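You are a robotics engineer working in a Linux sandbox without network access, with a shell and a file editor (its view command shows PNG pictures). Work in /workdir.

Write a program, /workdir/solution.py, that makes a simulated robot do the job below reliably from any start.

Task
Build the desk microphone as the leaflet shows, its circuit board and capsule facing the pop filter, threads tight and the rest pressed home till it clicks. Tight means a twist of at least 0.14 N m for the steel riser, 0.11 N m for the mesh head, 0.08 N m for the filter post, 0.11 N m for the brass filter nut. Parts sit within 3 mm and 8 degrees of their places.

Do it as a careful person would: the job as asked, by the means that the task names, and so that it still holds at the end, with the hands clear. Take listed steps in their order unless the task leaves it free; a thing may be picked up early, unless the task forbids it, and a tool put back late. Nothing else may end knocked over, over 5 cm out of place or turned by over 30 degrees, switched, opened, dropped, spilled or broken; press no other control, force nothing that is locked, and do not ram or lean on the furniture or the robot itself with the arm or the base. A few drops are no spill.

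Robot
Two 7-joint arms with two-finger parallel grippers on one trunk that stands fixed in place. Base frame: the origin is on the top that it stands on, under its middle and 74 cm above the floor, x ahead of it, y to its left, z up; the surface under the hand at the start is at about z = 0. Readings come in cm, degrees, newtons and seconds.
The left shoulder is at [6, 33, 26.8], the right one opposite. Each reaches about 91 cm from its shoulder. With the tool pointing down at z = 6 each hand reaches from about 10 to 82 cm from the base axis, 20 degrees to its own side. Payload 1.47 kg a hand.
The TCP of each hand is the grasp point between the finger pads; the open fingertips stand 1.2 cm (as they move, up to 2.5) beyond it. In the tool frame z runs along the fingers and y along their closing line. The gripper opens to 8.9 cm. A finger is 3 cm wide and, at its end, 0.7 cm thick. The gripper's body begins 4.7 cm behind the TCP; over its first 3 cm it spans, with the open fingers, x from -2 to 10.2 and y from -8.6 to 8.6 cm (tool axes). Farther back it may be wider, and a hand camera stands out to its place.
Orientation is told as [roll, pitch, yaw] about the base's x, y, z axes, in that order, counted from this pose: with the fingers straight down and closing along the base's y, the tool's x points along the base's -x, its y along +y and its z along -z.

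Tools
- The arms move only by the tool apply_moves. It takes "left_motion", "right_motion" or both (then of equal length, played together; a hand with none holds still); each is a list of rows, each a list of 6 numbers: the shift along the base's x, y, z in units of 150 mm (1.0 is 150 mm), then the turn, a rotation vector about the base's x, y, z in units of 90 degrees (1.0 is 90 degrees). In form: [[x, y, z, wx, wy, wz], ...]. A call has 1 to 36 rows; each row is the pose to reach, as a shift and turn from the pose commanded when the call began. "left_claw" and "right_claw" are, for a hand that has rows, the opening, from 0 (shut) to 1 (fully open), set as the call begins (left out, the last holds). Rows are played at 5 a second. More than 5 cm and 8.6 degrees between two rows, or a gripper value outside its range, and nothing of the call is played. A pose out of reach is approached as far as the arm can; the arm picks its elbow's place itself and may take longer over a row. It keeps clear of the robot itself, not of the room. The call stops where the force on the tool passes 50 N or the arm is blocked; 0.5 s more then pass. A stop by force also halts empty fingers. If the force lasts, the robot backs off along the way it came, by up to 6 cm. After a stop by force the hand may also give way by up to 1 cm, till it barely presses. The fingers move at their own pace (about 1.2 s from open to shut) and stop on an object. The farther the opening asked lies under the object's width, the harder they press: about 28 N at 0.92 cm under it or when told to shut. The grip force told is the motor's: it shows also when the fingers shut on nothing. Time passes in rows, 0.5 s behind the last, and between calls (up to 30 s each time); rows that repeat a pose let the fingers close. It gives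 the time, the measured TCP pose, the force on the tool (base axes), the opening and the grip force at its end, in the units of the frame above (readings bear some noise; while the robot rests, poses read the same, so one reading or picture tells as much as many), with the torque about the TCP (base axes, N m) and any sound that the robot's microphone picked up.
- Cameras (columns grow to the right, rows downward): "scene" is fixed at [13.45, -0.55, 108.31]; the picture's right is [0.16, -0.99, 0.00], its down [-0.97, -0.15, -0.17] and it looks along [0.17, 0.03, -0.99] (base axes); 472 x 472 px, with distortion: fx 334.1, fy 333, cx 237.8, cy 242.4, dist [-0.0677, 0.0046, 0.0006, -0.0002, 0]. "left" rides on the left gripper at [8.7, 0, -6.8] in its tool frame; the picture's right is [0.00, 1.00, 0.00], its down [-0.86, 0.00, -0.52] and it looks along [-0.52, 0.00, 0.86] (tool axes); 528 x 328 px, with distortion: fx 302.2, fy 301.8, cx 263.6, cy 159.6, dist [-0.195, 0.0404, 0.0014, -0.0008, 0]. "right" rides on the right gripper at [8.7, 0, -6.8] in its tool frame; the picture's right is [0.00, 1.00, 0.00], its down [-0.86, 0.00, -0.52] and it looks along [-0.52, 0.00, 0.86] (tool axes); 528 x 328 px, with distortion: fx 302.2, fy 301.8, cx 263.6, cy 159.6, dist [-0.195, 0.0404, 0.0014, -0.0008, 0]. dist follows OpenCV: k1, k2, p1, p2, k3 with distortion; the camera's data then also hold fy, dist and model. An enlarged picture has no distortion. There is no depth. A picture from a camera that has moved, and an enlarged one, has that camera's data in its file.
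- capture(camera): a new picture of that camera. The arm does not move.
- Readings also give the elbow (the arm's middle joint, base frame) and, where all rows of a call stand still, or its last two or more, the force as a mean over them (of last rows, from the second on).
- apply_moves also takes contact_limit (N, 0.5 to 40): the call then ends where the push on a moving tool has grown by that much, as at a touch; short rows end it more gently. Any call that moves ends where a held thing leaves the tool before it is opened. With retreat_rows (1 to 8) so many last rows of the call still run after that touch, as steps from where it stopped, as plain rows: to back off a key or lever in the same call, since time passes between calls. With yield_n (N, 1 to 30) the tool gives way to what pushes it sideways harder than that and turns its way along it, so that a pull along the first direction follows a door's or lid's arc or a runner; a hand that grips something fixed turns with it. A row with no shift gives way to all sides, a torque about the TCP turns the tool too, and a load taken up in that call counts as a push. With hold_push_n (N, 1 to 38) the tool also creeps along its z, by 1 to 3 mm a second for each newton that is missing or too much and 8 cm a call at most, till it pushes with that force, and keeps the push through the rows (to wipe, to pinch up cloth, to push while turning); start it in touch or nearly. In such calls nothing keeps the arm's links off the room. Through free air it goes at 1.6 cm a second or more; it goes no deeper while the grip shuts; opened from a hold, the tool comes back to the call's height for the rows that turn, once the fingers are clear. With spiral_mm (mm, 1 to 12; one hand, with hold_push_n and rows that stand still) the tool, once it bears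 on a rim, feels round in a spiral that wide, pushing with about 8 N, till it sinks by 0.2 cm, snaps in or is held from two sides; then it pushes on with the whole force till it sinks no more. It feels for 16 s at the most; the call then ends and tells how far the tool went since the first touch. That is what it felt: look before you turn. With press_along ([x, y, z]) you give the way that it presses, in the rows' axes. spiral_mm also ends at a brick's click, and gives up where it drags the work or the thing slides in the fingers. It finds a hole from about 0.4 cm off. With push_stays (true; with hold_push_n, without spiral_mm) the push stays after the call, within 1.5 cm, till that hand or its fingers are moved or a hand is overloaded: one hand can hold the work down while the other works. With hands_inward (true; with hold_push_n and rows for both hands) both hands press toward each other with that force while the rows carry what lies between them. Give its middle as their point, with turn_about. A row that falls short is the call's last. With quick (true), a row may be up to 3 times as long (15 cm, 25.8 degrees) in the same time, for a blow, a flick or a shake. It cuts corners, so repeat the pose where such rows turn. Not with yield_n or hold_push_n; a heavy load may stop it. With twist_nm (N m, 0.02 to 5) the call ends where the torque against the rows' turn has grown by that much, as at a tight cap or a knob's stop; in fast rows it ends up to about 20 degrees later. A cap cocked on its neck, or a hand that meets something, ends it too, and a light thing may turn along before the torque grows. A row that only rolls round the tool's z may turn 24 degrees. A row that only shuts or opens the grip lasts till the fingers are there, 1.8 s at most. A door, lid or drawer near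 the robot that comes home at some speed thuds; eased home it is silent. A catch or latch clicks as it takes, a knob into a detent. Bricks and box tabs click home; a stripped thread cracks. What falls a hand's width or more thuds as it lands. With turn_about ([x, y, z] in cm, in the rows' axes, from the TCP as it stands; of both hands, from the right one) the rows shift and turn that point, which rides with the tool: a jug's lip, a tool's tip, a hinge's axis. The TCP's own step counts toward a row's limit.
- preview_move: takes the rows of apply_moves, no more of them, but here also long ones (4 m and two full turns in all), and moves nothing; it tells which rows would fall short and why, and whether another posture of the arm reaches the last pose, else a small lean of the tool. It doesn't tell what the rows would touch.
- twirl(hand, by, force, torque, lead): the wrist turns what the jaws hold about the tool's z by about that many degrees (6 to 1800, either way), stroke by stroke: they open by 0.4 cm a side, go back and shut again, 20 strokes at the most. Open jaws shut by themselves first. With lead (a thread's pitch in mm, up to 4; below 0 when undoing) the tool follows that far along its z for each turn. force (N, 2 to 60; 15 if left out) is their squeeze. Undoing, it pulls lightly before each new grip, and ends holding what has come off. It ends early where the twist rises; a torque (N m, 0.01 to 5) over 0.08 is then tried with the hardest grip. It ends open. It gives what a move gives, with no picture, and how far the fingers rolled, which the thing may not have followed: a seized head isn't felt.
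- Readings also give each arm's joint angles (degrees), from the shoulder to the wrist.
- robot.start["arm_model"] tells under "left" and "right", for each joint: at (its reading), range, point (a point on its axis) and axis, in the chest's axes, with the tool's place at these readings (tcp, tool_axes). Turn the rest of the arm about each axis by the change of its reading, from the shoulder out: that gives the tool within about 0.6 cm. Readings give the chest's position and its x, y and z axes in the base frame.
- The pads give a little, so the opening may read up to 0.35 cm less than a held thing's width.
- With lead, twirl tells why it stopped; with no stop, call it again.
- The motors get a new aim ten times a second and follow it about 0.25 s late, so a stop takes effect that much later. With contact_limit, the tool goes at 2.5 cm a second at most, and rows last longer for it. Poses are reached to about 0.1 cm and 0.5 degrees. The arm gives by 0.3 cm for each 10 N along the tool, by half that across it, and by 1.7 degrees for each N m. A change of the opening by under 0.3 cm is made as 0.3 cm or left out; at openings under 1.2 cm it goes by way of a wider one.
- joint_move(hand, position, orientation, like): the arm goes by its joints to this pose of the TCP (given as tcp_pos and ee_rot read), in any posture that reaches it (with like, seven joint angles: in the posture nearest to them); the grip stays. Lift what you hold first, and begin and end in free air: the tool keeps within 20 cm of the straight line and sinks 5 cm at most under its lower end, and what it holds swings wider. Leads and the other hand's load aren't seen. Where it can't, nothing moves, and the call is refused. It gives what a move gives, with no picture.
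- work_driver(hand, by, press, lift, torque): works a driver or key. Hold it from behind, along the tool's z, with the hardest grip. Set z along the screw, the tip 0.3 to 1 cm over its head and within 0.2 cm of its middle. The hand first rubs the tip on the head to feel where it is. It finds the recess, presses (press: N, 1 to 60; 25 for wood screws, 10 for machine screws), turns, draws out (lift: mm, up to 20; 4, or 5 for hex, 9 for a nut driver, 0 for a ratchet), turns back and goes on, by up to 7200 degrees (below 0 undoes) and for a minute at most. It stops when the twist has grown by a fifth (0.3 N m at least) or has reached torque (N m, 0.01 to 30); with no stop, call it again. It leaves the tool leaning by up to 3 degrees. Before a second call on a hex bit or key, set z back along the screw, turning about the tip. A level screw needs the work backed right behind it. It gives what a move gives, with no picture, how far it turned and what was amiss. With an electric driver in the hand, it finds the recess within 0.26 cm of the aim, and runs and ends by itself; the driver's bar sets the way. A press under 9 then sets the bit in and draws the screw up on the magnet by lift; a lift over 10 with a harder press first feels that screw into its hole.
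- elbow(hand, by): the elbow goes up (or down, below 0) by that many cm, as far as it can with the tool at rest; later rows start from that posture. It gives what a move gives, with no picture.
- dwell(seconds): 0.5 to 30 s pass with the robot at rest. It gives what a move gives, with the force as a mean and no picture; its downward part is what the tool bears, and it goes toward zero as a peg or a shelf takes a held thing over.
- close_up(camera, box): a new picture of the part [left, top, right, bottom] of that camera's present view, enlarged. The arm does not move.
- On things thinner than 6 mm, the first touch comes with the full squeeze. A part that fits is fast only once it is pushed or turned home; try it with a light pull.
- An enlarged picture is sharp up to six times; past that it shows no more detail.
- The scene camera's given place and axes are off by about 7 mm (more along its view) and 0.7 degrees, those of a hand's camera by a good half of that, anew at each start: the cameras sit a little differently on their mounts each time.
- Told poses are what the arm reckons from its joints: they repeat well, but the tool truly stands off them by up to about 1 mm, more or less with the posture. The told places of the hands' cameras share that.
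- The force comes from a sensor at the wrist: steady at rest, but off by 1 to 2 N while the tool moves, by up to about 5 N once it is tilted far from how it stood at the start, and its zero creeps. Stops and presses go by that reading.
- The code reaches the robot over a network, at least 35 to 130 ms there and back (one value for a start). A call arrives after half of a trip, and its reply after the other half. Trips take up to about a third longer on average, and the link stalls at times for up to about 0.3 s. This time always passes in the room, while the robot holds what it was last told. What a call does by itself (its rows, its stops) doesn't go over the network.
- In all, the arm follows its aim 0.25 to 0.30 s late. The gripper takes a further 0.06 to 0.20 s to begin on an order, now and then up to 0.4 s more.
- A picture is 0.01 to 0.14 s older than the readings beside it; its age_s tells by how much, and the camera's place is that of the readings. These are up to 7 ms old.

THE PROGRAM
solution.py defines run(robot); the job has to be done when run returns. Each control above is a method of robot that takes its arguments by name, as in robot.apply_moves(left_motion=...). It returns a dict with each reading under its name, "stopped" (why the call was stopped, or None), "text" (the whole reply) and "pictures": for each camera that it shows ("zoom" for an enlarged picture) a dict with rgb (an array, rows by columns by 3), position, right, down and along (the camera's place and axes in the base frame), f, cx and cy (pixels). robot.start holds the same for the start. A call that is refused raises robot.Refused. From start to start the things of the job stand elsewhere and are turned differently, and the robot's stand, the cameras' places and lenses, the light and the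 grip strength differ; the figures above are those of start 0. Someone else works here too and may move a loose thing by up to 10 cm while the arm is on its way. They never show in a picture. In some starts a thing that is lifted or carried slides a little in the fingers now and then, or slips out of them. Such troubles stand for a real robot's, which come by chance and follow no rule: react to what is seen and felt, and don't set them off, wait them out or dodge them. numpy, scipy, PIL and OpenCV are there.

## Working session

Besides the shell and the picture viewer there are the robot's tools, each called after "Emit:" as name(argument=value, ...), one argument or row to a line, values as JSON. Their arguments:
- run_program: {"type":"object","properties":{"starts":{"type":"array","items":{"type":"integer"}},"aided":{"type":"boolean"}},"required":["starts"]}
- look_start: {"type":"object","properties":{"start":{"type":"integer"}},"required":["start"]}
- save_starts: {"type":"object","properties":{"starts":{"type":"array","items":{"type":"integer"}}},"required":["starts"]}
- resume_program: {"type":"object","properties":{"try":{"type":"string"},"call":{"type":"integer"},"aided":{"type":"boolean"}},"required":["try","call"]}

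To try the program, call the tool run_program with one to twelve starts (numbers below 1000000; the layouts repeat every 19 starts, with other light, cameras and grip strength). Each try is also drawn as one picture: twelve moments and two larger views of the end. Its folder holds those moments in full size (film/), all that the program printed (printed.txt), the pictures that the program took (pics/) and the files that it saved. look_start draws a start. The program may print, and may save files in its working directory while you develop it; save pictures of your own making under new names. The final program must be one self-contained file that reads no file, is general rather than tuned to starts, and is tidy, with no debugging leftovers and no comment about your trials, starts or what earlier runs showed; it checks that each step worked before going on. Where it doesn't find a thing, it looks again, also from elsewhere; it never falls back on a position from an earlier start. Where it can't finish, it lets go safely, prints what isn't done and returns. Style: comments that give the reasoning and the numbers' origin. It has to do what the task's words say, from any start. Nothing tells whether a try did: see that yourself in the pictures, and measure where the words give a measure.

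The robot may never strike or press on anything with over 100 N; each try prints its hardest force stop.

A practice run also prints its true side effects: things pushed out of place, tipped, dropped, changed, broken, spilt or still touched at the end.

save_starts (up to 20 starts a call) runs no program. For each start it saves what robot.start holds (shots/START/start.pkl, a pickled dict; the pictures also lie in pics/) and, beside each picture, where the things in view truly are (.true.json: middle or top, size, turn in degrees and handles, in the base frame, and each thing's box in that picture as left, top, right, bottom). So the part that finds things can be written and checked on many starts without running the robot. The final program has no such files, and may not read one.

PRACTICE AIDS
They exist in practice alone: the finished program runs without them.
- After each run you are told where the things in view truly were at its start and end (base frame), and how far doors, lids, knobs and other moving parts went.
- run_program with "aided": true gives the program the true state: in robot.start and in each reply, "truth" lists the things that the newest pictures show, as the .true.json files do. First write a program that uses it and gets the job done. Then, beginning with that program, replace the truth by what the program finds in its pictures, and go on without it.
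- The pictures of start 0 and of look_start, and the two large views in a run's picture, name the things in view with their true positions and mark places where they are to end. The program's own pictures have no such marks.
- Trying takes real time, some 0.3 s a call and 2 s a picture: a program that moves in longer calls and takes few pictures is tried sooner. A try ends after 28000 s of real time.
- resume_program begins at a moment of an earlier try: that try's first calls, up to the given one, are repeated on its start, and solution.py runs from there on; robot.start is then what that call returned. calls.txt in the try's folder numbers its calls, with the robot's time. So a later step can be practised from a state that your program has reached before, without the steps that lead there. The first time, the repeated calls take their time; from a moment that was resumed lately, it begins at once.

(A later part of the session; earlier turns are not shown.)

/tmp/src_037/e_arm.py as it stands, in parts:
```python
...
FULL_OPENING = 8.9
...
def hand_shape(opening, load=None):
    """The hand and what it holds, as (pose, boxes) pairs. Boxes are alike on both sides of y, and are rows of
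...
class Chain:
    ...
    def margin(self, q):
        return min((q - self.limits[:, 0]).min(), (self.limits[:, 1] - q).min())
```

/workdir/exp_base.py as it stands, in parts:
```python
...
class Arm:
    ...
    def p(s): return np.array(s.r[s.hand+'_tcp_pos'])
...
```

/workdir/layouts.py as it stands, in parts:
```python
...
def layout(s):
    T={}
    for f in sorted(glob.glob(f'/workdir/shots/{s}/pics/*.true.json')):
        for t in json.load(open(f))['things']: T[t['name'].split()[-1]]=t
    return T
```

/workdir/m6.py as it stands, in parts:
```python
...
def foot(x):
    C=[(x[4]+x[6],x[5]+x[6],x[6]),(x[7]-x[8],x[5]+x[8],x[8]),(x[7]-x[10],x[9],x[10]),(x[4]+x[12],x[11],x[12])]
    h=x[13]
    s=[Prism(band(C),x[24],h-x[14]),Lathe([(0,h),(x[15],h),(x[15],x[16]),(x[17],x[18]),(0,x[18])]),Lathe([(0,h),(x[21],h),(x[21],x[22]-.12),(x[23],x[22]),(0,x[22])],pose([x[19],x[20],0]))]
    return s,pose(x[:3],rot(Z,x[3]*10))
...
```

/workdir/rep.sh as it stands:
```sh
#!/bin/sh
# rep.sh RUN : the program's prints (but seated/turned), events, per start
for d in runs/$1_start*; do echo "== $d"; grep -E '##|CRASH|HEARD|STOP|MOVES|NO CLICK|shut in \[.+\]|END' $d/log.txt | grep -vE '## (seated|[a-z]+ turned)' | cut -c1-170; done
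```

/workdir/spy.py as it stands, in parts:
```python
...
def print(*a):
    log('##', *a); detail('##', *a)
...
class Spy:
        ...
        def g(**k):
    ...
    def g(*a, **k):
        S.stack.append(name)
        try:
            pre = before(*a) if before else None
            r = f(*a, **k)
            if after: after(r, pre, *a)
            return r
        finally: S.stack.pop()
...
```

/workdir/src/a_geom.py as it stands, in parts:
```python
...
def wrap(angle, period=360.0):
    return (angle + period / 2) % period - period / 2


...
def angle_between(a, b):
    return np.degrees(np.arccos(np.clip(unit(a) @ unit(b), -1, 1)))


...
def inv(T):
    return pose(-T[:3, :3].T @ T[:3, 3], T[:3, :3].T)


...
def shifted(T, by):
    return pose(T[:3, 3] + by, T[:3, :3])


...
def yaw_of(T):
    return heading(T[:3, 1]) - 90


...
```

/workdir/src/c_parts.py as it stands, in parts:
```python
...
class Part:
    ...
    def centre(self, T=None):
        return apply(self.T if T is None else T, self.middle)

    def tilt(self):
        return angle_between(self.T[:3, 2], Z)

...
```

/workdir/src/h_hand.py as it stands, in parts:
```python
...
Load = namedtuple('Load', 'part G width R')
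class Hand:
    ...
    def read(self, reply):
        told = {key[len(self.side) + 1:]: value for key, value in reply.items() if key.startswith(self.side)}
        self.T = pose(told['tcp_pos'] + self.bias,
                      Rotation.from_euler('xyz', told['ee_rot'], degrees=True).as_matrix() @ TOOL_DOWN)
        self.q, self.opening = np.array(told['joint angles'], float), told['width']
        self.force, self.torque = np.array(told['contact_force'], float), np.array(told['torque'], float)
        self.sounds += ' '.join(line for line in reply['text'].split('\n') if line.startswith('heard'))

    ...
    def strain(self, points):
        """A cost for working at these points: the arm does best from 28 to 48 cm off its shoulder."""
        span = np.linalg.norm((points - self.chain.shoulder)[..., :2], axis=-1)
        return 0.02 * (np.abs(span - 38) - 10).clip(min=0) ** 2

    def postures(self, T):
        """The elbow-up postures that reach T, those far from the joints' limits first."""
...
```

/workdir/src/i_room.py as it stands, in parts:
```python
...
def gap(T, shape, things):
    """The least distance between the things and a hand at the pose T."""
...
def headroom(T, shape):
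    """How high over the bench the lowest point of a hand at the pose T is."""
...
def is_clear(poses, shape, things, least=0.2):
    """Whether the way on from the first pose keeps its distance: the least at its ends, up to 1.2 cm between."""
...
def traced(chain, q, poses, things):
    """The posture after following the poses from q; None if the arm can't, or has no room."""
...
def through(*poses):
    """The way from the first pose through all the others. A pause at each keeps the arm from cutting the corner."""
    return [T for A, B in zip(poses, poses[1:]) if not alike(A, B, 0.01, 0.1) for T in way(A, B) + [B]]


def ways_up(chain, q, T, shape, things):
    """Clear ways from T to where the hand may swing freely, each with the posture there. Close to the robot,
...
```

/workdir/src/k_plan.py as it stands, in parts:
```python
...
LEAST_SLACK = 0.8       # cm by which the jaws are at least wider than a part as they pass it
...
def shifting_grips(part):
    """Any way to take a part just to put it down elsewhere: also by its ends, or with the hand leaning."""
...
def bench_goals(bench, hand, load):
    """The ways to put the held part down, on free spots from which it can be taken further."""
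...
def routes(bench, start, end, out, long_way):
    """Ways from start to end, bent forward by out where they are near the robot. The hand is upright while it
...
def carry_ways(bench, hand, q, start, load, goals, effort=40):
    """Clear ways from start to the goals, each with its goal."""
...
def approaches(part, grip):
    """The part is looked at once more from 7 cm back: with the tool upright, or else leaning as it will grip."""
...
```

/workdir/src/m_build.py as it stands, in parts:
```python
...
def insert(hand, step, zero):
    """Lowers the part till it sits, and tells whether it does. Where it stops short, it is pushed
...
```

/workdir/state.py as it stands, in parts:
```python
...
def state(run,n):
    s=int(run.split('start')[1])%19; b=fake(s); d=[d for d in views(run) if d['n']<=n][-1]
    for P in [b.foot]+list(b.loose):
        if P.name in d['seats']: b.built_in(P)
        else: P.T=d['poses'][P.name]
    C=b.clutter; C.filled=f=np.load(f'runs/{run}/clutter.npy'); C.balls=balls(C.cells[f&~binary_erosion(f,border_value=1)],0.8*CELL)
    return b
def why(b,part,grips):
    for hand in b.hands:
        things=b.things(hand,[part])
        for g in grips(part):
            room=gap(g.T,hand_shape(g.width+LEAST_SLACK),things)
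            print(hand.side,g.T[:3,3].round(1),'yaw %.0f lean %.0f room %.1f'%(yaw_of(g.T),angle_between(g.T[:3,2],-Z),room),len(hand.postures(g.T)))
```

```bash
cd /workdir && ./rep.sh 039 | grep -v 'HEARD.*snap' | cut -c1-200
```

```text
== runs/039_start0
[80 123s]    STOP stopped in row 10 (left hand): the held thing left the tool; the commanded pose is now the measured one build_in/carry
[81 125s]    MOVES sleeve [34.0, 32.1, 2.5] -> [33.7, 32.4, 2.5] tilt 0 build_in/carry
[81 125s] ## Setback: the riser slipped out of the fingers.
[160 258s]    STOP stopped in row 19 (left hand): the held thing left the tool; the commanded pose is now the measured one put_down/carry
[161 260s] ## Setback: the riser slipped out of the fingers.
[424 718s]    STOP stopped in row 10 (left hand): the held thing left the tool; the commanded pose is now the measured one build_in/carry
[425 720s] ## Setback: the deck slipped out of the fingers.
[573 969s]    STOP stopped in row 7 (right hand): the held thing left the tool; the commanded pose is now the measured one put_down/carry
[574 971s] ## Setback: the head slipped out of the fingers.
[593 998s]    STOP stopped in row 8 (right hand): the held thing left the tool; the commanded pose is now the measured one put_down/carry
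[594 1001s] ## Setback: the head slipped out of the fingers.
[613 1025s]    STOP stopped in row 7 (right hand): the held thing left the tool; the commanded pose is now the measured one put_down/carry
[614 1028s] ## Setback: the head slipped out of the fingers.
[632 1052s]    STOP stopped in row 5 (right hand): the held thing left the tool; the commanded pose is now the measured one put_down/carry
[633 1054s] ## Setback: the head slipped out of the fingers.
[994 1701s]    MOVES filter [45.4, 8.1, 17.6] -> [46.1, 8.1, 17.7] tilt 1 build_in/square_filter
[1052 1789s] END real 1868 s cpu 88 s 170 views
== runs/039_start1
[77 132s]    HEARD heard: thud put_down/carry
[77 132s]    STOP stopped in row 10 (left hand): the held thing left the tool; the commanded pose is now the measured one put_down/carry
[78 134s] ## Setback: the riser slipped out of the fingers.
[114 201s] ## Setback: the riser lies otherwise than it seemed.
[457 776s]    STOP stopped in row 15 (left hand): the held thing left the tool; the commanded pose is now the measured one build_in/carry
[458 778s] ## Setback: the capsule slipped out of the fingers.
[894 1539s]    MOVES filter [42.4, 28.2, 17.6] -> [43.0, 29.5, 17.6] tilt 1 build_in/square_filter
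[939 1611s] END real 1779 s cpu 114 s 149 views
== runs/039_start12
[45 65s]    shut in ['capsule', 'head']
[336 559s]    MOVES deck [20.9, -7.4, 1.4] -> [20.4, 1.8, 1.4] tilt 0 take
[339 563s] ## Setback: the jaws missed the deck.
[350 577s] ## Setback: the deck has been moved.
[579 958s]    STOP stopped in row 6 (right hand): the held thing left the tool; the commanded pose is now the measured one build_in/carry
[580 960s] ## Setback: the post has shifted in the fingers.
[582 962s]    STOP stopped in row 6 (right hand): the held thing left the tool; the commanded pose is now the measured one put_down/carry
[583 964s] ## Setback: the post slipped out of the fingers.
[656 1115s]    MOVES foot [33.4, -4.1, 1.4] -> [33.7, -3.9, 1.4] tilt 0 build_in/run_down
[656 1115s]    MOVES riser [32.6, -2.2, 4.1] -> [32.8, -1.9, 4.1] tilt 0 build_in/run_down
[656 1115s]    MOVES mount [32.6, -2.2, 6.9] -> [32.8, -1.9, 6.9] tilt 0 build_in/run_down
[656 1115s]    MOVES frame [32.6, -2.2, 10.6] -> [32.8, -1.9, 10.6] tilt 0 build_in/run_down
[656 1115s]    MOVES deck [32.6, -2.2, 15.3] -> [32.8, -1.9, 15.3] tilt 0 build_in/run_down
[656 1115s]    MOVES capsule [32.6, -2.2, 17.8] -> [32.8, -1.9, 17.8] tilt 0 build_in/run_down
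[656 1115s]    MOVES head [32.6, -2.2, 17.9] -> [32.8, -1.9, 17.9] tilt 0 build_in/run_down
[912 1539s]    MOVES filter [34.2, -9.3, 17.6] -> [34.1, -10.1, 17.6] tilt 1 build_in/square_filter
[961 1616s] END real 1757 s cpu 77 s 143 views
== runs/039_start13
[874 1506s]    MOVES filter [45.6, 6.4, 17.7] -> [46.9, 5.6, 17.7] tilt 1 build_in/square_filter
[927 1587s] END real 1717 s cpu 67 s 121 views
== runs/039_start14
[54 83s] ## Setback: the riser lies otherwise than it seemed.
[357 636s]    STOP stopped in row 9 (left hand): the held thing left the tool; the commanded pose is now the measured one build_in/carry
[358 638s] ## Setback: the deck slipped out of the fingers.
[470 838s] ## Setback: the left arm can't take the ring that way.
[472 840s] ## Setback: the left arm can't take the ring that way.
[474 843s] ## Setback: the left arm can't take the ring that way.
[799 1416s]    MOVES filter [35.7, 0.0, 17.1] -> [36.1, 0.0, 17.1] tilt 10 build_in/run_down
[879 1556s]    MOVES filter [36.5, -0.7, 17.6] -> [35.8, -0.5, 17.7] tilt 1 build_in/square_filter
[931 1635s] END real 1733 s cpu 86 s 138 views
== runs/039_start15
[146 260s]    MOVES mount [15.0, 22.1, 1.3] -> [7.6, 18.3, 1.3] tilt 0 take
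[149 264s] ## Setback: the jaws missed the mount.
[158 272s] ## Setback: the mount has been moved.
[455 750s]    HEARD heard: thud put_down/carry
[455 750s]    STOP stopped in row 33 (left hand): the held thing left the tool; the commanded pose is now the measured one put_down/carry
[456 752s] ## Setback: the head slipped out of the fingers.
[503 844s]    MOVES deck [41.0, 2.6, 15.4] -> [40.8, 2.9, 15.3] tilt 0 put_down/let_go
[503 844s]    MOVES capsule [41.0, 2.5, 17.9] -> [40.8, 2.9, 17.8] tilt 0 put_down/let_go
[830 1384s]    MOVES filter [34.9, -1.5, 17.6] -> [34.5, -1.5, 17.6] tilt 2 build_in/run_down/regrip
[906 1498s] END real 1667 s cpu 80 s 135 views
== runs/039_start18
[73 133s]    shut in ['head']
[76 149s] ## Setback: the left arm can't take the head that way.
[78 154s] ## Setback: the left arm can't take the head that way.
[435 774s] ## Setback: the left arm can't take the ring that way.
[437 776s] ## Setback: the left arm can't take the ring that way.
[439 778s] ## Setback: the left arm can't take the ring that way.
[441 784s] ## Setback: the left arm can't take the ring that way.
[443 788s] ## Setback: the left arm can't take the ring that way.
[676 1221s] ## Not done: there is no way to take the filter.
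[679 1232s] END real 1289 s cpu 82 s 120 views
== runs/039_start2
[60 84s]    MOVES riser [20.8, 4.4, 1.1] -> [19.6, 10.7, 1.1] tilt 90 take
[63 88s] ## Setback: the jaws missed the riser.
[72 102s] ## Setback: the riser has been moved.
[426 791s] ## Not done: there is no way to take the deck.
[429 814s] END real 877 s cpu 144 s 87 views
== runs/039_start5
[142 247s]    MOVES mount [33.8, 31.0, 1.3] -> [30.4, 26.5, 1.3] tilt 0 take
[143 248s] ## Setback: the hand met something on its way to the mount.
[151 254s] ## Setback: the mount has been moved.
[789 1346s]    MOVES filter [35.6, -6.2, 17.6] -> [35.6, -7.2, 17.7] tilt 1 build_in/square_filter
[849 1433s] END real 1579 s cpu 74 s 126 views
== runs/039_start6
[812 1391s]    MOVES filter [13.4, 5.1, 17.6] -> [12.8, 5.0, 17.7] tilt 1 build_in/square_filter
[881 1493s] END real 1689 s cpu 77 s 127 views
== runs/039_start7
[74 118s]    MOVES riser [28.7, 44.8, 1.1] -> [27.6, 50.6, 1.1] tilt 90 take
[77 118s] ## Setback: the riser has been moved.
[875 1518s]    MOVES filter [34.3, 14.6, 17.6] -> [34.7, 14.4, 17.7] tilt 1 build_in/square_filter
[923 1593s] END real 1722 s cpu 75 s 138 views
== runs/039_start9
[117 230s]    shut in ['frame', 'deck']
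[144 281s] ## Setback: the deck has been moved.
[270 508s] ## Setback: the mount lies otherwise than it seemed.
[283 535s]    MOVES mount [18.6, 14.7, 1.3] -> [11.9, 20.9, 1.3] tilt 0 take
[286 540s] ## Setback: the jaws missed the mount.
[294 546s] ## Setback: the mount has been moved.
[745 1366s] ## Setback: the left arm can't take the filter that way.
[964 1732s]    MOVES filter [22.3, -13.3, 17.6] -> [23.3, -13.7, 17.7] tilt 1 build_in/square_filter
[1012 1810s] END real 1922 s cpu 101 s 174 views
```

View /workdir/runs/039_start2/film.png

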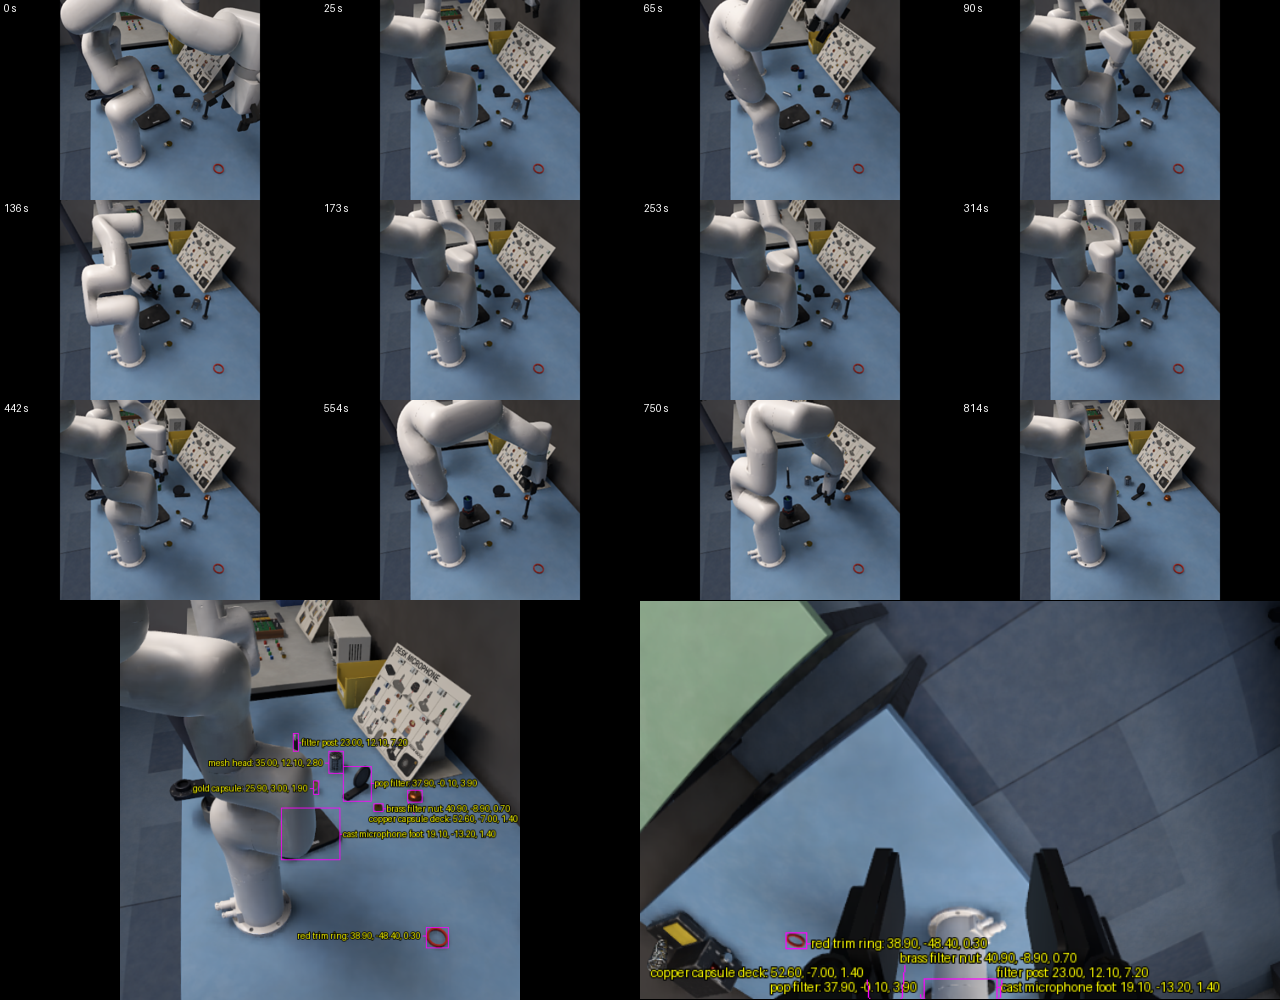

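```bash
cd /workdir && cat state.py; cat src/i_room.py; grep -n -E "plan|advance|set_aside" runs/039_start2/log.txt | tail -30 | cut -c1-220
```

```text
# rebuild the program's belief at call n of a run, for planner tests
from plansim import *
def state(run,n):
    s=int(run.split('start')[1])%19; b=fake(s); d=[d for d in views(run) if d['n']<=n][-1]
    for P in [b.foot]+list(b.loose):
        if P.name in d['seats']: b.built_in(P)
        else: P.T=d['poses'][P.name]
    C=b.clutter; C.filled=f=np.load(f'runs/{run}/clutter.npy'); C.balls=balls(C.cells[f&~binary_erosion(f,border_value=1)],0.8*CELL)
    return b
def why(b,part,grips):
    for hand in b.hands:
        things=b.things(hand,[part])
        for g in grips(part):
            room=gap(g.T,hand_shape(g.width+LEAST_SLACK),things)
            print(hand.side,g.T[:3,3].round(1),'yaw %.0f lean %.0f room %.1f'%(yaw_of(g.T),angle_between(g.T[:3,2],-Z),room),len(hand.postures(g.T)))
# ======================================================================================
# What stands in the hand's way, as balls: rows of x, y, z and radius.
# ======================================================================================
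ROOMY = 4.0         # cm: a gap counts no more for being wider than this
CELL = 1.5          # cm: the grid on which the leaflet, the bin and the like are mapped
LOW = 14.0          # only the pale leaflet is taller than this; the soldering station comes next, at 13.5
HIGH = 36.0         # the TCP's height for free moves: 10 cm over the tallest thing, the leaflet


def balls(points, radius):
    return np.c_[points, np.full(len(points), radius)]


def rod(a, b, radius):
    return balls(np.linspace(a, b, int(np.linalg.norm(np.subtract(a, b)) / (0.6 * radius)) + 2), radius)


# The scene camera's mast: foot, bracket and pole, measured in pictures.
MAST = np.vstack([rod((0, 0, 0), (0, 0, 4), 5.5), rod((-9, 0, 8), (5, 0, 8), 4.0), rod((0, 0, 10), (-6, 0, 70), 3.0)])


class Clutter:
    """The space ahead of the robot counts as filled until the bench has been seen through it."""

    def __init__(self):
        self.cells = np.moveaxis(np.mgrid[26:86:CELL, -75:76:CELL, 1:28:CELL], 0, -1)
        self.filled = np.ones(self.cells.shape[:3], bool)
        self.balls = np.zeros((0, 4))

    def carve(self, view, bare, low):
        """The masks tell which pixels show the bare bench, and which show nothing taller than LOW."""
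        cells = self.cells[self.filled]
        pixels = view.project(cells)
        seen = view.shows(pixels)
        at = tuple(pixels[seen].round().astype(int).T[::-1])
        seen[seen] = bare[at] | (low[at] & (cells[seen, 2] > LOW))
        self.filled[self.filled] = ~seen
        # Nothing floats, or stands out from its base by more than two cells.
        self.filled &= binary_dilation(self.filled[..., 0], np.ones((5, 5)))[..., None]
        for k in range(1, self.filled.shape[2]):
            self.filled[..., k] &= binary_dilation(self.filled[..., k - 1], np.ones((3, 3)))
        self.balls = balls(self.cells[self.filled & ~binary_erosion(self.filled, border_value=1)], 0.8 * CELL)


def gap(T, shape, things):
    """The least distance between the things and a hand at the pose T."""
    least = ROOMY
    for place, boxes in shape:
        local = apply(inv(T @ place), things[:, :3])
        local[:, 1] = np.abs(local[:, 1])
        low, high, rounding = boxes[:, :3], boxes[:, 3:6], boxes[:, 6:]
        near = np.ones(len(things), bool)
        for k, (a, b) in enumerate(zip((low - rounding).min(0), (high + rounding).max(0))):
            near &= np.abs(local[:, k] - (a + b) / 2) < things[:, 3] + ROOMY + (b - a) / 2
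        outside = np.maximum(np.maximum(low[:, None] - local[near], local[near] - high[:, None]), 0)
        least = (np.linalg.norm(outside, axis=2) - rounding - things[near, 3]).min(initial=least)
    return least


def headroom(T, shape):
    """How high over the bench the lowest point of a hand at the pose T is."""
    heights = []
    for place, boxes in shape:
        up = (T @ place)[2]
        sides = np.minimum(boxes[:, :3] * up[:3], boxes[:, 3:6] * up[:3])
        sides[:, 1] = -boxes[:, 4] * abs(up[1])
        heights.append(up[3] + (sides.sum(1) - boxes[:, 6]).min())
    return min(heights)


def is_clear(poses, shape, things, least=0.2):
    """Whether the way on from the first pose keeps its distance: the least at its ends, up to 1.2 cm between."""
    for k in sorted(range(1, len(poses)), key=lambda k: abs(k - len(poses) / 2)):
        to_end = min(np.linalg.norm(poses[k][:3, 3] - end[:3, 3]) for end in (poses[0], poses[-1]))
        wanted = min(1.2, least + 0.08 * to_end)
        if headroom(poses[k], shape) < wanted - 0.4 or gap(poses[k], shape, things) < wanted:
            return False
    return True


def traced(chain, q, poses, things):
    """The posture after following the poses from q; None if the arm can't, or has no room."""
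    things = things[things[:, 2] + things[:, 3] > 4]
    girths = np.r_[7.5, 7.5, np.full(6, 5.5)]       # the upper arm's and the forearm's radius, with 1 cm to spare
    for T in poses[::2] + poses[-1:]:
        before, q = q, chain.solve(T, q)
        if q is None or chain.margin(q) < JOINT_MARGIN or np.abs(q - before).max() > 45:
            return None
        joints = chain.forward(q)[0]
        arm = np.vstack([np.linspace(joints[1], joints[3], 4)[2:], np.linspace(joints[3], joints[4], 6)[1:], joints[6] - 9 * T[:3, 2]])
        if arm[:, 2].min() < 8 or (cdist(things[:, :3], arm) - girths - things[:, 3:]).min() < 0:
            return None
    return q


def upright(T):
    return pose(T[:3, 3], tool_axes(yaw_of(T)))


def through(*poses):
    """The way from the first pose through all the others. A pause at each keeps the arm from cutting the corner."""
    return [T for A, B in zip(poses, poses[1:]) if not alike(A, B, 0.01, 0.1) for T in way(A, B) + [B]]


def ways_up(chain, q, T, shape, things):
    """Clear ways from T to where the hand may swing freely, each with the posture there. Close to the robot,
    a way leads forward before the hand is raised; far from the shoulder, it leads toward that."""
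    inward = (chain.shoulder - T[:3, 3]) * [0, 1, 0]
    for (up, out), share in product(((0, 0), (8, 0), (16, 0), (2, 8), (16, 10), (8, 16)), (0, 0.35)[:1 + (abs(inward[1]) > 35)]):
        bend = shifted(T, Z * np.clip(HIGH - T[2, 3], 0, up) + X * out)
        top = np.maximum(bend[:3, 3] + share * inward, [22, -np.inf, HIGH])
        poses = through(T, bend, pose(top, tool_axes(yaw_of(T))))
        if is_clear([T] + poses, shape, things):
            q_top = traced(chain, q, poses, things)
            if q_top is not None:
                yield poses, q_top
```

```bash
cd /workdir && cat > /tmp/t.py <<'E'
from state import *
b=state('039_start2',425)
deck=[p for p in b.loose if p.name=='deck'][0]
print(deck.T[:3,3], deck.tilt())
why(b,deck,next_grips)
C=b.clutter
h=(C.filled*(C.cells[...,2]+0.75)).max(2)
xs=C.cells[:,0,0,0]; ys=C.cells[0,:,0,1]
sel=(ys>-30)&(ys<25)
print('     '+''.join('%3d'%y for y in ys[sel]))
for i,x in enumerate(xs):
    if 42<x<76: print('%4.0f '%x+''.join('%3d'%v if v else '  .' for v in h[i,sel]))
E
OMP_NUM_THREADS=1 timeout 300 python3 -c "import sys; sys.path.insert(0,'.'); exec(open('/tmp/t.py').read())"
```

```text
[52.535 -6.933 -0.   ] 0.005119834898482799
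left [52.5 -6.9  3.3] yaw 0 lean 0 room -1.0 1
left [52.5 -6.9  3.3] yaw 10 lean 0 room -0.5 1
left [52.5 -6.9  3.3] yaw 20 lean 0 room -0.1 1
left [52.5 -6.9  3.3] yaw 30 lean 0 room 0.1 1
left [52.5 -6.9  3.3] yaw 40 lean 0 room -0.5 1
left [52.5 -6.9  3.3] yaw 50 lean 0 room -0.3 1
left [52.5 -6.9  3.3] yaw 60 lean 0 room -0.3 1
left [52.5 -6.9  3.3] yaw 70 lean 0 room -0.4 1
left [52.5 -6.9  3.3] yaw 80 lean 0 room -0.3 1
left [52.5 -6.9  3.3] yaw -270 lean 0 room -0.7 1
left [52.5 -6.9  3.3] yaw -260 lean 0 room -1.2 1
left [52.5 -6.9  3.3] yaw -250 lean 0 room -1.2 1
left [52.5 -6.9  3.3] yaw -240 lean 0 room -1.2 1
left [52.5 -6.9  3.3] yaw -230 lean 0 room -1.2 1
left [52.5 -6.9  3.3] yaw -220 lean 0 room -1.2 1
left [52.5 -6.9  3.3] yaw -210 lean 0 room -1.2 1
left [52.5 -6.9  3.3] yaw -200 lean 0 room -1.2 1
left [52.5 -6.9  3.3] yaw -190 lean 0 room -1.2 1
left [52.5 -6.9  3.3] yaw -180 lean 0 room -1.4 1
left [52.5 -6.9  3.3] yaw -170 lean 0 room -2.8 1
left [52.5 -6.9  3.3] yaw -160 lean 0 room -2.8 1
left [52.5 -6.9  3.3] yaw -150 lean 0 room -2.8 1
left [52.5 -6.9  3.3] yaw -140 lean 0 room -2.8 1
left [52.5 -6.9  3.3] yaw -130 lean 0 room -2.8 1
left [52.5 -6.9  3.3] yaw -120 lean 0 room -2.8 1
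left [52.5 -6.9  3.3] yaw -110 lean 0 room -2.8 1
left [52.5 -6.9  3.3] yaw -100 lean 0 room -1.9 1
left [52.5 -6.9  3.3] yaw -90 lean 0 room -0.7 1
left [52.5 -6.9  3.3] yaw -80 lean 0 room -1.2 1
left [52.5 -6.9  3.3] yaw -70 lean 0 room -1.2 1
left [52.5 -6.9  3.3] yaw -60 lean 0 room -1.2 1
left [52.5 -6.9  3.3] yaw -50 lean 0 room -1.2 1
left [52.5 -6.9  3.3] yaw -40 lean 0 room -1.2 0
left [52.5 -6.9  3.3] yaw -30 lean 0 room -1.2 1
left [52.5 -6.9  3.3] yaw -20 lean 0 room -1.2 1
left [52.5 -6.9  3.3] yaw -10 lean 0 room -1.2 1
right [52.5 -6.9  3.3] yaw 0 lean 0 room -1.0 1
right [52.5 -6.9  3.3] yaw 10 lean 0 room -0.5 1
right [52.5 -6.9  3.3] yaw 20 lean 0 room -0.1 1
right [52.5 -6.9  3.3] yaw 30 lean 0 room 0.1 0
right [52.5 -6.9  3.3] yaw 40 lean 0 room -0.5 1
right [52.5 -6.9  3.3] yaw 50 lean 0 room -0.3 1
right [52.5 -6.9  3.3] yaw 60 lean 0 room -0.3 1
right [52.5 -6.9  3.3] yaw 70 lean 0 room -0.4 1
right [52.5 -6.9  3.3] yaw 80 lean 0 room -0.3 1
right [52.5 -6.9  3.3] yaw -270 lean 0 room -0.7 1
right [52.5 -6.9  3.3] yaw -260 lean 0 room -1.2 1
right [52.5 -6.9  3.3] yaw -250 lean 0 room -1.2 1
right [52.5 -6.9  3.3] yaw -240 lean 0 room -1.2 1
right [52.5 -6.9  3.3] yaw -230 lean 0 room -1.2 1
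right [52.5 -6.9  3.3] yaw -220 lean 0 room -1.2 1
right [52.5 -6.9  3.3] yaw -210 lean 0 room -1.2 1
right [52.5 -6.9  3.3] yaw -200 lean 0 room -1.2 1
right [52.5 -6.9  3.3] yaw -190 lean 0 room -1.2 1
right [52.5 -6.9  3.3] yaw -180 lean 0 room -1.4 1
right [52.5 -6.9  3.3] yaw -170 lean 0 room -2.8 1
right [52.5 -6.9  3.3] yaw -160 lean 0 room -2.8 1
right [52.5 -6.9  3.3] yaw -150 lean 0 room -2.8 1
right [52.5 -6.9  3.3] yaw -140 lean 0 room -2.8 1
right [52.5 -6.9  3.3] yaw -130 lean 0 room -2.8 1
right [52.5 -6.9  3.3] yaw -120 lean 0 room -2.8 1
right [52.5 -6.9  3.3] yaw -110 lean 0 room -2.8 1
right [52.5 -6.9  3.3] yaw -100 lean 0 room -1.9 1
right [52.5 -6.9  3.3] yaw -90 lean 0 room -0.7 1
right [52.5 -6.9  3.3] yaw -80 lean 0 room -1.2 1
right [52.5 -6.9  3.3] yaw -70 lean 0 room -1.2 1
right [52.5 -6.9  3.3] yaw -60 lean 0 room -1.2 1
right [52.5 -6.9  3.3] yaw -50 lean 0 room -1.2 1
right [52.5 -6.9  3.3] yaw -40 lean 0 room -1.2 1
right [52.5 -6.9  3.3] yaw -30 lean 0 room -1.2 1
right [52.5 -6.9  3.3] yaw -20 lean 0 room -1.2 1
right [52.5 -6.9  3.3] yaw -10 lean 0 room -1.2 1
     -28-27-25-24-22-21-19-18-16-15-13-12-10 -9 -7 -6 -4 -3 -1  0  1  3  4  6  7  9 10 12 13 15 16 18 19 21 22 24
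  42   .  .  .  .  .  .  .  .  .  .  .  .  .  .  .  .  .  .  .  .  .  .  .  .  .  .  .  .  .  .  .  .  .  .  .  .
  44   .  .  .  .  .  .  .  .  .  .  .  .  .  .  .  .  .  .  .  .  .  .  .  .  .  .  .  .  .  .  .  .  .  .  .  .
  46   .  .  .  .  .  .  .  .  .  .  .  .  .  .  .  .  .  .  .  .  .  .  .  .  .  .  .  .  .  .  .  .  .  .  .  .
  47   .  .  .  .  .  .  .  .  .  .  .  .  .  .  .  .  .  .  .  .  .  .  .  .  .  .  .  .  .  .  .  .  .  .  .  .
  48   .  .  .  .  .  .  .  .  .  .  .  .  .  .  .  .  .  .  .  .  .  .  .  .  .  .  .  .  .  .  .  .  .  .  .  .
  50   .  .  .  .  .  .  .  .  .  .  .  .  .  .  .  .  .  .  .  .  .  .  .  .  .  .  .  .  .  .  .  .  .  .  .  .
  52   .  .  .  .  .  .  .  .  .  .  .  .  .  .  .  .  .  .  .  .  .  .  .  .  .  .  1  1  1  1  3  3  3  3  3  3
  53   .  .  .  .  .  .  .  .  .  .  .  .  .  .  .  .  .  .  1  3  3  3  4  4  4  4  4  4  4  6  6  6  6  6  6  7
  54   .  .  .  .  .  .  .  .  .  .  .  .  .  .  .  .  .  7  7  6  6  6  7  7  7  7  7  7  7  9  9  9  9  9  9 10
  56   .  .  .  .  .  .  .  .  .  .  .  .  .  .  .  .  7 10 12 12 12 10 10 10 10 10 12 12 12 12 12 12 13 13 13 13
  58   .  .  .  .  .  .  .  .  .  .  .  .  .  .  .  .  7  9 12 15 16 16 13 13 15 15 15 15 15 15 16 16 16 16 16 16
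  59   .  .  .  .  .  .  .  .  .  .  .  .  .  .  .  . 10 10 12 13 16 18 19 21 18 18 18 18 18 18 19 19 19 19 19 21
  60   .  .  .  .  .  .  .  .  .  .  .  .  .  .  .  . 13 13 15 15 16 18 21 22 24 21 22 22 22 22 22 22 22 24 24 24
  62   .  .  .  .  .  .  .  .  .  .  .  .  .  .  .  . 27 27 27 27 19 19 21 22 25 27 27 25 25 25 25 25 27 27 27 27
  64   .  .  .  .  .  .  .  .  .  .  .  .  .  .  .  . 27 27 27 27 21 22 24 24 25 27 27 27 27 27 27 27 27 27 27 27
  65   .  .  .  .  .  .  .  .  .  .  .  .  .  .  .  . 27 27 27 27 27 25 25 27 27 27 27 27 27 27 27 27 27 27 27 27
  66   .  .  .  .  .  .  .  .  .  .  .  .  .  .  .  .  . 27 27 27 27 27 27 27 27 27 27 27 27 27 27 27 27 27 27 27
  68   .  .  .  .  .  .  .  .  .  .  .  .  .  .  .  .  . 27 27 27 27  7 10 13 13 19 22 25 27 13 13 13 13 13 13 13
  70   .  .  .  .  .  .  .  .  .  .  .  .  .  .  .  .  .  . 27 27 27  7 10 13 13 19 22 25 27 13 13 13 13 13 13 13
  71   .  .  .  .  .  .  .  .  .  .  .  .  .  .  .  .  .  . 27 27 27 27 10 13 13 19 22 25 25 10 13 13 13 13 13  9
  72   .  .  .  .  .  .  .  .  .  .  .  .  .  .  .  .  . 27 27 27 27 27  .  .  .  .  .  .  . 13 13 13 13 13 13  9
  74  27 27 27 27 27 27 27 27 27 27 27 27 27 27 13 13 12 27 27 27 27 27 13 13 13 27 27 27 27 27 27 27 27 27 27 27
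  76  27 27 27 27 27 27 27 27 27 27 27 27 27 27 27 27 27 27 27 27 27 27 27 27 27 27 27 27 27 27 27 27 27 27 27 27
```

```bash
cd /workdir && cat > /tmp/t.py <<'E'
from state import *
L=layout(2); print(L['leaflet'])
b=state('039_start2',425)
deck=[p for p in b.loose if p.name=='deck'][0]
why(b,deck,shifting_grips) if 0 else None
G=shifting_grips(deck); print(len(G))
for hand in b.hands:
    things=b.things(hand,[deck])
    r=sorted([(gap(g.T,hand_shape(g.width+LEAST_SLACK),things),round(yaw_of(g.T)),round(angle_between(g.T[:3,2],-Z)),len(hand.postures(g.T))) for g in G],reverse=True)[:10]
    print(hand.side,[(round(a,1),b_,c,d) for a,b_,c,d in r])
E
OMP_NUM_THREADS=1 timeout 300 python3 -c "import sys; sys.path.insert(0,'.'); exec(open('/tmp/t.py').read())"; cat src/e_arm.py
```

```text
{'name': 'leaflet', 'centre': [60.5, 20.1, 13.3], 'size': [42.0, 19.3, 26.5], 'yaw': -86.0, 'tilt': 0, 'foot_top_z': [0.0, 26.5], 'box': [274, 105, 402, 220]}
180
left [(np.float64(2.1), 70, 20, 1), (np.float64(1.9), 60, 20, 1), (np.float64(1.9), 60, 35, 1), (np.float64(1.9), -120, 40, 1), (np.float64(1.8), 70, 35, 1), (np.float64(1.7), 80, 20, 1), (np.float64(1.7), -110, 40, 1), (np.float64(1.5), 50, 35, 1), (np.float64(1.5), 50, 20, 1), (np.float64(1.4), -130, 40, 1)]
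right [(np.float64(2.1), 70, 20, 1), (np.float64(1.9), 60, 20, 1), (np.float64(1.9), 60, 35, 1), (np.float64(1.9), -120, 40, 1), (np.float64(1.8), 70, 35, 1), (np.float64(1.7), 80, 20, 1), (np.float64(1.7), -110, 40, 1), (np.float64(1.5), 50, 35, 1), (np.float64(1.5), 50, 20, 1), (np.float64(1.4), -130, 40, 1)]
# ======================================================================================
# The arms: kinematics from the robot's own model, and the hand's outline.
# ======================================================================================
FULL_OPENING = 8.9
JOINT_MARGIN = 3.0      # degrees: the robot's choice of posture differs from Chain's by about 2


def tip_reach(opening):
    """How far the fingertips stand beyond the TCP (found by touching the bench with them)."""
    return float(np.interp(opening, [0, 1, 2, 3, 4, 5, 7, 8.9], [2.42, 2.46, 2.49, 2.47, 2.38, 2.26, 1.82, 1.17]))


def hand_shape(opening, load=None):
    """The hand and what it holds, as (pose, boxes) pairs. Boxes are alike on both sides of y, and are rows of
    low corner, high corner and rounding. The sizes were felt out by touching the bench with the hand."""
    tip, half = tip_reach(opening), opening / 2
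    boxes = [[-1.55, half, tip - 4.0, 1.55, half + 0.6, tip, 0],            # fingertip
             [-1.5, half, tip - 5.0, 1.5, half + 1.4, tip - 0.95, 0],       # finger
             [-1.7, half, tip - 7.0, 1.7, half + 2.4, tip - 3.9, 0],        # linkage
             [-1.7, half, tip - 8.0, 1.7, half + 4.0, tip - 5.5, 0],
             [-1.7, 0, -9.0, 1.7, min(half + 5.2, 8.6), -4.2, 0],           # knuckle
             [-2.0, 0, -8.0, 2.0, 5.3, -4.7, 0],                            # body
             [-1.75, 0, -15.0, 1.75, 3.3, -8.0, 2.0],
             [-5.55, 0, -15.0, 0, 1.65, -8.4, 0],                           # cable guard
             [3.0, 0, -10.0, 9.8, 1.0, -7.8, 1.6],                          # camera
             [0, 0, -27.0, 0, 0, -15.0, 4.2]]                               # wrist
    shape = [(pose(), np.array(boxes))]
    if load:
        half = load.part.corners.max(0) - load.part.middle
        shape.append((load.G @ pose(load.part.middle), np.array([[*(-half * [1, 0, 1]), *half, 0]])))
    return shape


class Chain:
    """One arm's kinematics."""

    def __init__(self, model, chest):
        self.at = np.array(model['at'], float)
        self.limits = np.array(model['range'], float)
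        self.points = apply(chest, model['point'])
        self.axes = unit(np.array(model['axis']) @ chest[:3, :3].T)
        self.tool = chest @ pose(model['tcp'], Rotation.from_matrix(np.array(model['tool_axes']).T).as_matrix())
        self.shoulder = self.points[1]

    def forward(self, q):
        """The joints' points and axes, and the tool's pose, at the joint angles q."""
        R, t = np.eye(3), np.zeros(3)
        points, axes = np.empty((7, 3)), np.empty((7, 3))
        for i in range(7):
            points[i], axes[i] = R @ self.points[i] + t, R @ self.axes[i]
            R = R @ rot(self.axes[i], q[i] - self.at[i])
            t = points[i] - R @ self.points[i]
        return points, axes, pose(t, R) @ self.tool

    def solve(self, goal, q, upright=0.0, steps=30):
        """Joint angles near q that reach the goal, or None. upright pulls the elbow upward."""
        q = np.array(q, float)
        lever = 20.0    # cm: weighs a turn against a shift
        for _ in range(steps):
            points, axes, T = self.forward(q)
            turn = np.radians(rotvec(goal[:3, :3] @ T[:3, :3].T))
            miss = np.r_[goal[:3, 3] - T[:3, 3], lever * turn]
            J = np.vstack([np.cross(axes, T[:3, 3] - points).T, lever * axes.T])
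            solver = J.T @ np.linalg.inv(J @ J.T + np.eye(6))
            wish = np.zeros(7)
            wish[2] = -np.radians(q[2]) * upright
            step = np.degrees(solver @ miss + wish - solver @ (J @ wish))
            if np.linalg.norm(miss) < 0.05 and np.abs(step).max() < 1:
                return q
            q = q + step * min(1.0, 25 / np.abs(step).max())
        return q if np.linalg.norm(miss) < 0.3 else None

    def margin(self, q):
        return min((q - self.limits[:, 0]).min(), (self.limits[:, 1] - q).min())
```

```bash
cd /workdir && cat > /tmp/t.py <<'E'
from state import *
b=state('039_start2',425)
deck=[p for p in b.loose if p.name=='deck'][0]
part=deck
def trace(bench,part,grips,goals,limit=14):
    options=[]
    for hand in bench.hands:
        things = bench.things(hand, [part])
        burden = (0.3 * (hand.strain(part.centre()) + hand.strain(bench.foot.T[:3, 3])))
        for grip in grips(part):
            room = gap(grip.T, hand_shape(grip.width + LEAST_SLACK), things)
            if room > 0.15:
                for q in hand.postures(grip.T):
                    merit = min(room, 2.5) + grip.merit - burden - 0.004 * abs(q[6]) - 0.05 * max(0, 25 - hand.chain.margin(q))
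                    options.append((merit, hand, things, grip, room, q))
    print(len(options),'options')
    for _, hand, things, grip, room, q in sorted(options, key=lambda option: -option[0])[:limit]:
        opening = min(grip.width + np.clip(2 * room, LEAST_SLACK, 1.8), FULL_OPENING)
        shape, load = hand_shape(opening), Load(part, inv(grip.T) @ part.T, grip.width, grip.R)
        msg=[]
        for back, eye in approaches(part, grip):
            rise = through(grip.T, shifted(grip.T, back), eye)
            c=is_clear([grip.T] + rise, shape, things, 0.0)
            q_eye = traced(hand.chain, q, rise, things) if c else None
            higher = q_eye is not None and next(ways_up(hand.chain, q_eye, eye, shape, things), None)
            m='blocked' if not c else 'untraced' if q_eye is None else 'noup' if not higher else 'ok'
            if higher:
                gl=list(islice(goals(bench,hand,load),30))
                m+=' goals %d carry %s'%(len(gl),any(carry_ways(bench, hand, q, grip.T, load, iter(gl), 8)))
            msg.append(m)
        print(hand.side,'yaw %.0f lean %.0f room %.1f'%(yaw_of(grip.T),angle_between(grip.T[:3,2],-Z),room),q.round(),msg)
trace(b,deck,shifting_grips,bench_goals)
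E
OMP_NUM_THREADS=1 timeout 300 python3 -c "import sys; sys.path.insert(0,'.'); exec(open('/tmp/t.py').read())"; tail -40 runs/039_start2/log.txt | cut -c1-160 | grep -vE "^\s*$" | tail -20
```

```text
48 options
right yaw 70 lean 20 room 2.1 [ 24.  24.   4. 126.  39.  19. 102.] ['ok goals 30 carry False', 'ok goals 30 carry False', 'ok goals 30 carry False']
right yaw 60 lean 20 room 1.9 [ 23.  24.   7. 128.  35.  13. 115.] ['ok goals 30 carry False', 'ok goals 30 carry False', 'ok goals 30 carry False']
right yaw 80 lean 20 room 1.7 [ 24.  25.   2. 123.  39.  25.  91.] ['ok goals 30 carry False', 'ok goals 30 carry False', 'ok goals 30 carry False']
left yaw 70 lean 20 room 2.1 [ 47.  49.  -0.  78. -20.  64. -53.] ['ok goals 30 carry False', 'ok goals 30 carry False', 'ok goals 30 carry False']
left yaw 60 lean 20 room 1.9 [ 47.  46.  -0.  83. -22.  59. -60.] ['ok goals 30 carry False', 'ok goals 30 carry False', 'ok goals 30 carry False']
right yaw 50 lean 20 room 1.5 [ 22.  24.   8. 130.  27.   8. 133.] ['ok goals 30 carry False', 'ok goals 30 carry False', 'ok goals 30 carry False']
right yaw 60 lean 35 room 1.9 [ 26.  24.   3. 127.  95.  16.  58.] ['ok goals 30 carry False', 'ok goals 30 carry False', 'ok goals 30 carry False']
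left yaw 80 lean 20 room 1.7 [ 47.  52.   0.  73. -17.  69. -45.] ['ok goals 30 carry False', 'ok goals 30 carry False', 'ok goals 30 carry False']
right yaw -270 lean 20 room 1.2 [ 24.  26.   1. 120.  37.  30.  83.] ['blocked', 'ok goals 30 carry False', 'blocked']
right yaw 70 lean 35 room 1.8 [ 23.  24.   3. 126.  82.  23.  59.] ['ok goals 30 carry False', 'ok goals 30 carry False', 'ok goals 30 carry False']
left yaw 50 lean 20 room 1.5 [ 47.  44.  -0.  88. -25.  53. -67.] ['ok goals 30 carry False', 'ok goals 30 carry False', 'ok goals 30 carry False']
right yaw 50 lean 35 room 1.5 [ 28.  24.   4. 126. 109.  10.  54.] ['ok goals 30 carry False', 'ok goals 30 carry False', 'ok goals 30 carry False']
left yaw -270 lean 20 room 1.2 [ 46.  54.  -0.  67. -14.  73. -38.] ['blocked', 'ok goals 30 carry False', 'blocked']
right yaw 80 lean 35 room 1.3 [ 22.  25.   1. 124.  72.  30.  58.] ['blocked', 'ok goals 30 carry False', 'blocked']
[338 578s]    put down ['[ 0.  -0.1  0. ] tilt 0.1/0[23. 12.  7.]']
[338 578s] TAKE filter left next_grips at [38.4 -0.6  6.3] yaw -190 lean 0 w 0.56/2.36
[349 608s]    confirm filter True 7 1.45 [ 0.03 -0.01  0.05] tilt 0.1/0 yaw -0.3
[352 614s]    taken w 0.55 [0.05 0.01 0.04] tilt 0.2/0 yaw -0.3
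[360 633s]    put down ['[ 0.1   0.1  -0.04] tilt 0.1/0 yaw -0.3[38.  0.  4.]']
[360 633s] TAKE head right next_grips at [ 35.  -24.1   3. ] yaw -228 lean 35 w 4.06/5.86
[371 660s]    confirm head True 7 1.04 [-0.01 -0.09  0.07] tilt 90.0/90
[374 669s]    taken w 4.08 [ 0.02 -0.08  0.05] tilt 90.0/90
[383 690s]    put down ['[ 0.   -0.1  -0.05] tilt 0.0/0[35. 12.  3.]']
[383 690s] TAKE nut right next_grips at [ 32.9 -13.7   3. ] yaw -150 lean 0 w 2.00/3.80
[393 714s]    confirm nut True 7 1.44 [ 0.04 -0.   -0.  ] tilt 0.0/0
[396 720s]    taken w 1.96 [-0.1   0.03 -0.  ] tilt 0.1/0
[404 737s]    put down ['[ 0.1 -0.1  0. ] tilt 0.0/0[41. -9.  1.]']
[404 737s] TAKE capsule right next_grips at [ 23.6 -31.6   3. ] yaw -170 lean 35 w 2.74/4.54
[414 761s]    confirm capsule True 7 1.45 [-0.02 -0.07 -0.03] tilt 98.9/99
[417 769s]    taken w 2.76 [-0.   -0.03 -0.04] tilt 98.8/99
[426 791s]    put down ['[ 0.1  -0.    0.01] tilt 0.0/0 yaw -0.1[26.  3.  2.]']
[426 791s] ## Not done: there is no way to take the deck.
[429 814s] FINAL riser [-0. -0. -0.] t0; mount [-0. -0.  0.] t0; frame [-0. -0.  0.] t0 y0; board [0.1 0.  0. ] t0 y0; sleeve [0.1 0.  0. ] t0; deck [ 35.9  -1.
[429 814s] END real 877 s cpu 144 s 87 views
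```

```bash
cd /workdir && cat > /tmp/t2.py <<'E'
from state import *
b=state('039_start2',425)
part=[p for p in b.loose if p.name=='deck'][0]
hand=b.hands[0]
things=b.things(hand,[part])
grip=[g for g in shifting_grips(part) if abs(wrap(yaw_of(g.T)-70))<1 and abs(angle_between(g.T[:3,2],-Z)-20)<1]
grip=max(grip,key=lambda g:gap(g.T,hand_shape(g.width+.8),things))
print(grip.T.round(2),grip.width)
load=Load(part, inv(grip.T) @ part.T, grip.width, grip.R); q=hand.postures(grip.T)[0]
shape=hand_shape(load.width,load)
for goal in islice(bench_goals(b,hand,load),3):
    print('goal',goal[0][:3,3].round(1),round(yaw_of(goal[0])))
    for poses in routes(b,grip.T,goal[0],0,False):
        P=[shifted(grip.T,2*Z)]+poses
        g=[(round(gap(T,shape,things),1)) for T in P]; hr=[round(headroom(T,shape),1) for T in P]
        print(is_clear(P,shape,things),len(P),min(g),int(np.argmin(g)),P[int(np.argmin(g))][:3,3].round(),min(hr),traced(hand.chain,q,poses+goal[1:],things) is not None)
E
OMP_NUM_THREADS=1 timeout 300 python3 -c "import sys; sys.path.insert(0,'.'); exec(open('/tmp/t2.py').read())"
```

```text
[[-0.32 -0.94  0.12 52.39]
 [-0.88  0.34  0.32 -7.33]
 [-0.34  0.   -0.94  2.91]
 [ 0.    0.    0.    1.  ]] 3.984778784202882
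goal [38.  24.4  5.4] -90
False 39 0.3 1 [52. -7.  8.] 2.0 False
False 42 0.3 1 [52. -7.  8.] 2.0 False
False 46 0.3 1 [52. -7.  8.] 2.0 False
False 51 0.3 1 [52. -7.  8.] 2.0 False
False 56 0.3 1 [52. -7.  8.] 2.0 False
goal [37.7 23.7  5.4] 50
False 29 0.3 1 [52. -7.  8.] 2.0 True
False 32 0.3 1 [52. -7.  8.] 2.0 True
False 36 0.3 1 [52. -7.  8.] 2.0 True
False 41 0.3 1 [52. -7.  8.] 2.0 True
False 46 0.3 1 [52. -7.  8.] 2.0 False
goal [38.1 24.4  5.4] -110
False 41 0.3 1 [52. -7.  8.] 2.0 False
False 44 0.3 1 [52. -7.  8.] 2.0 False
False 48 0.3 1 [52. -7.  8.] 2.0 False
False 53 0.3 1 [52. -7.  8.] 2.0 False
False 58 0.3 1 [52. -7.  8.] 2.0 False
```

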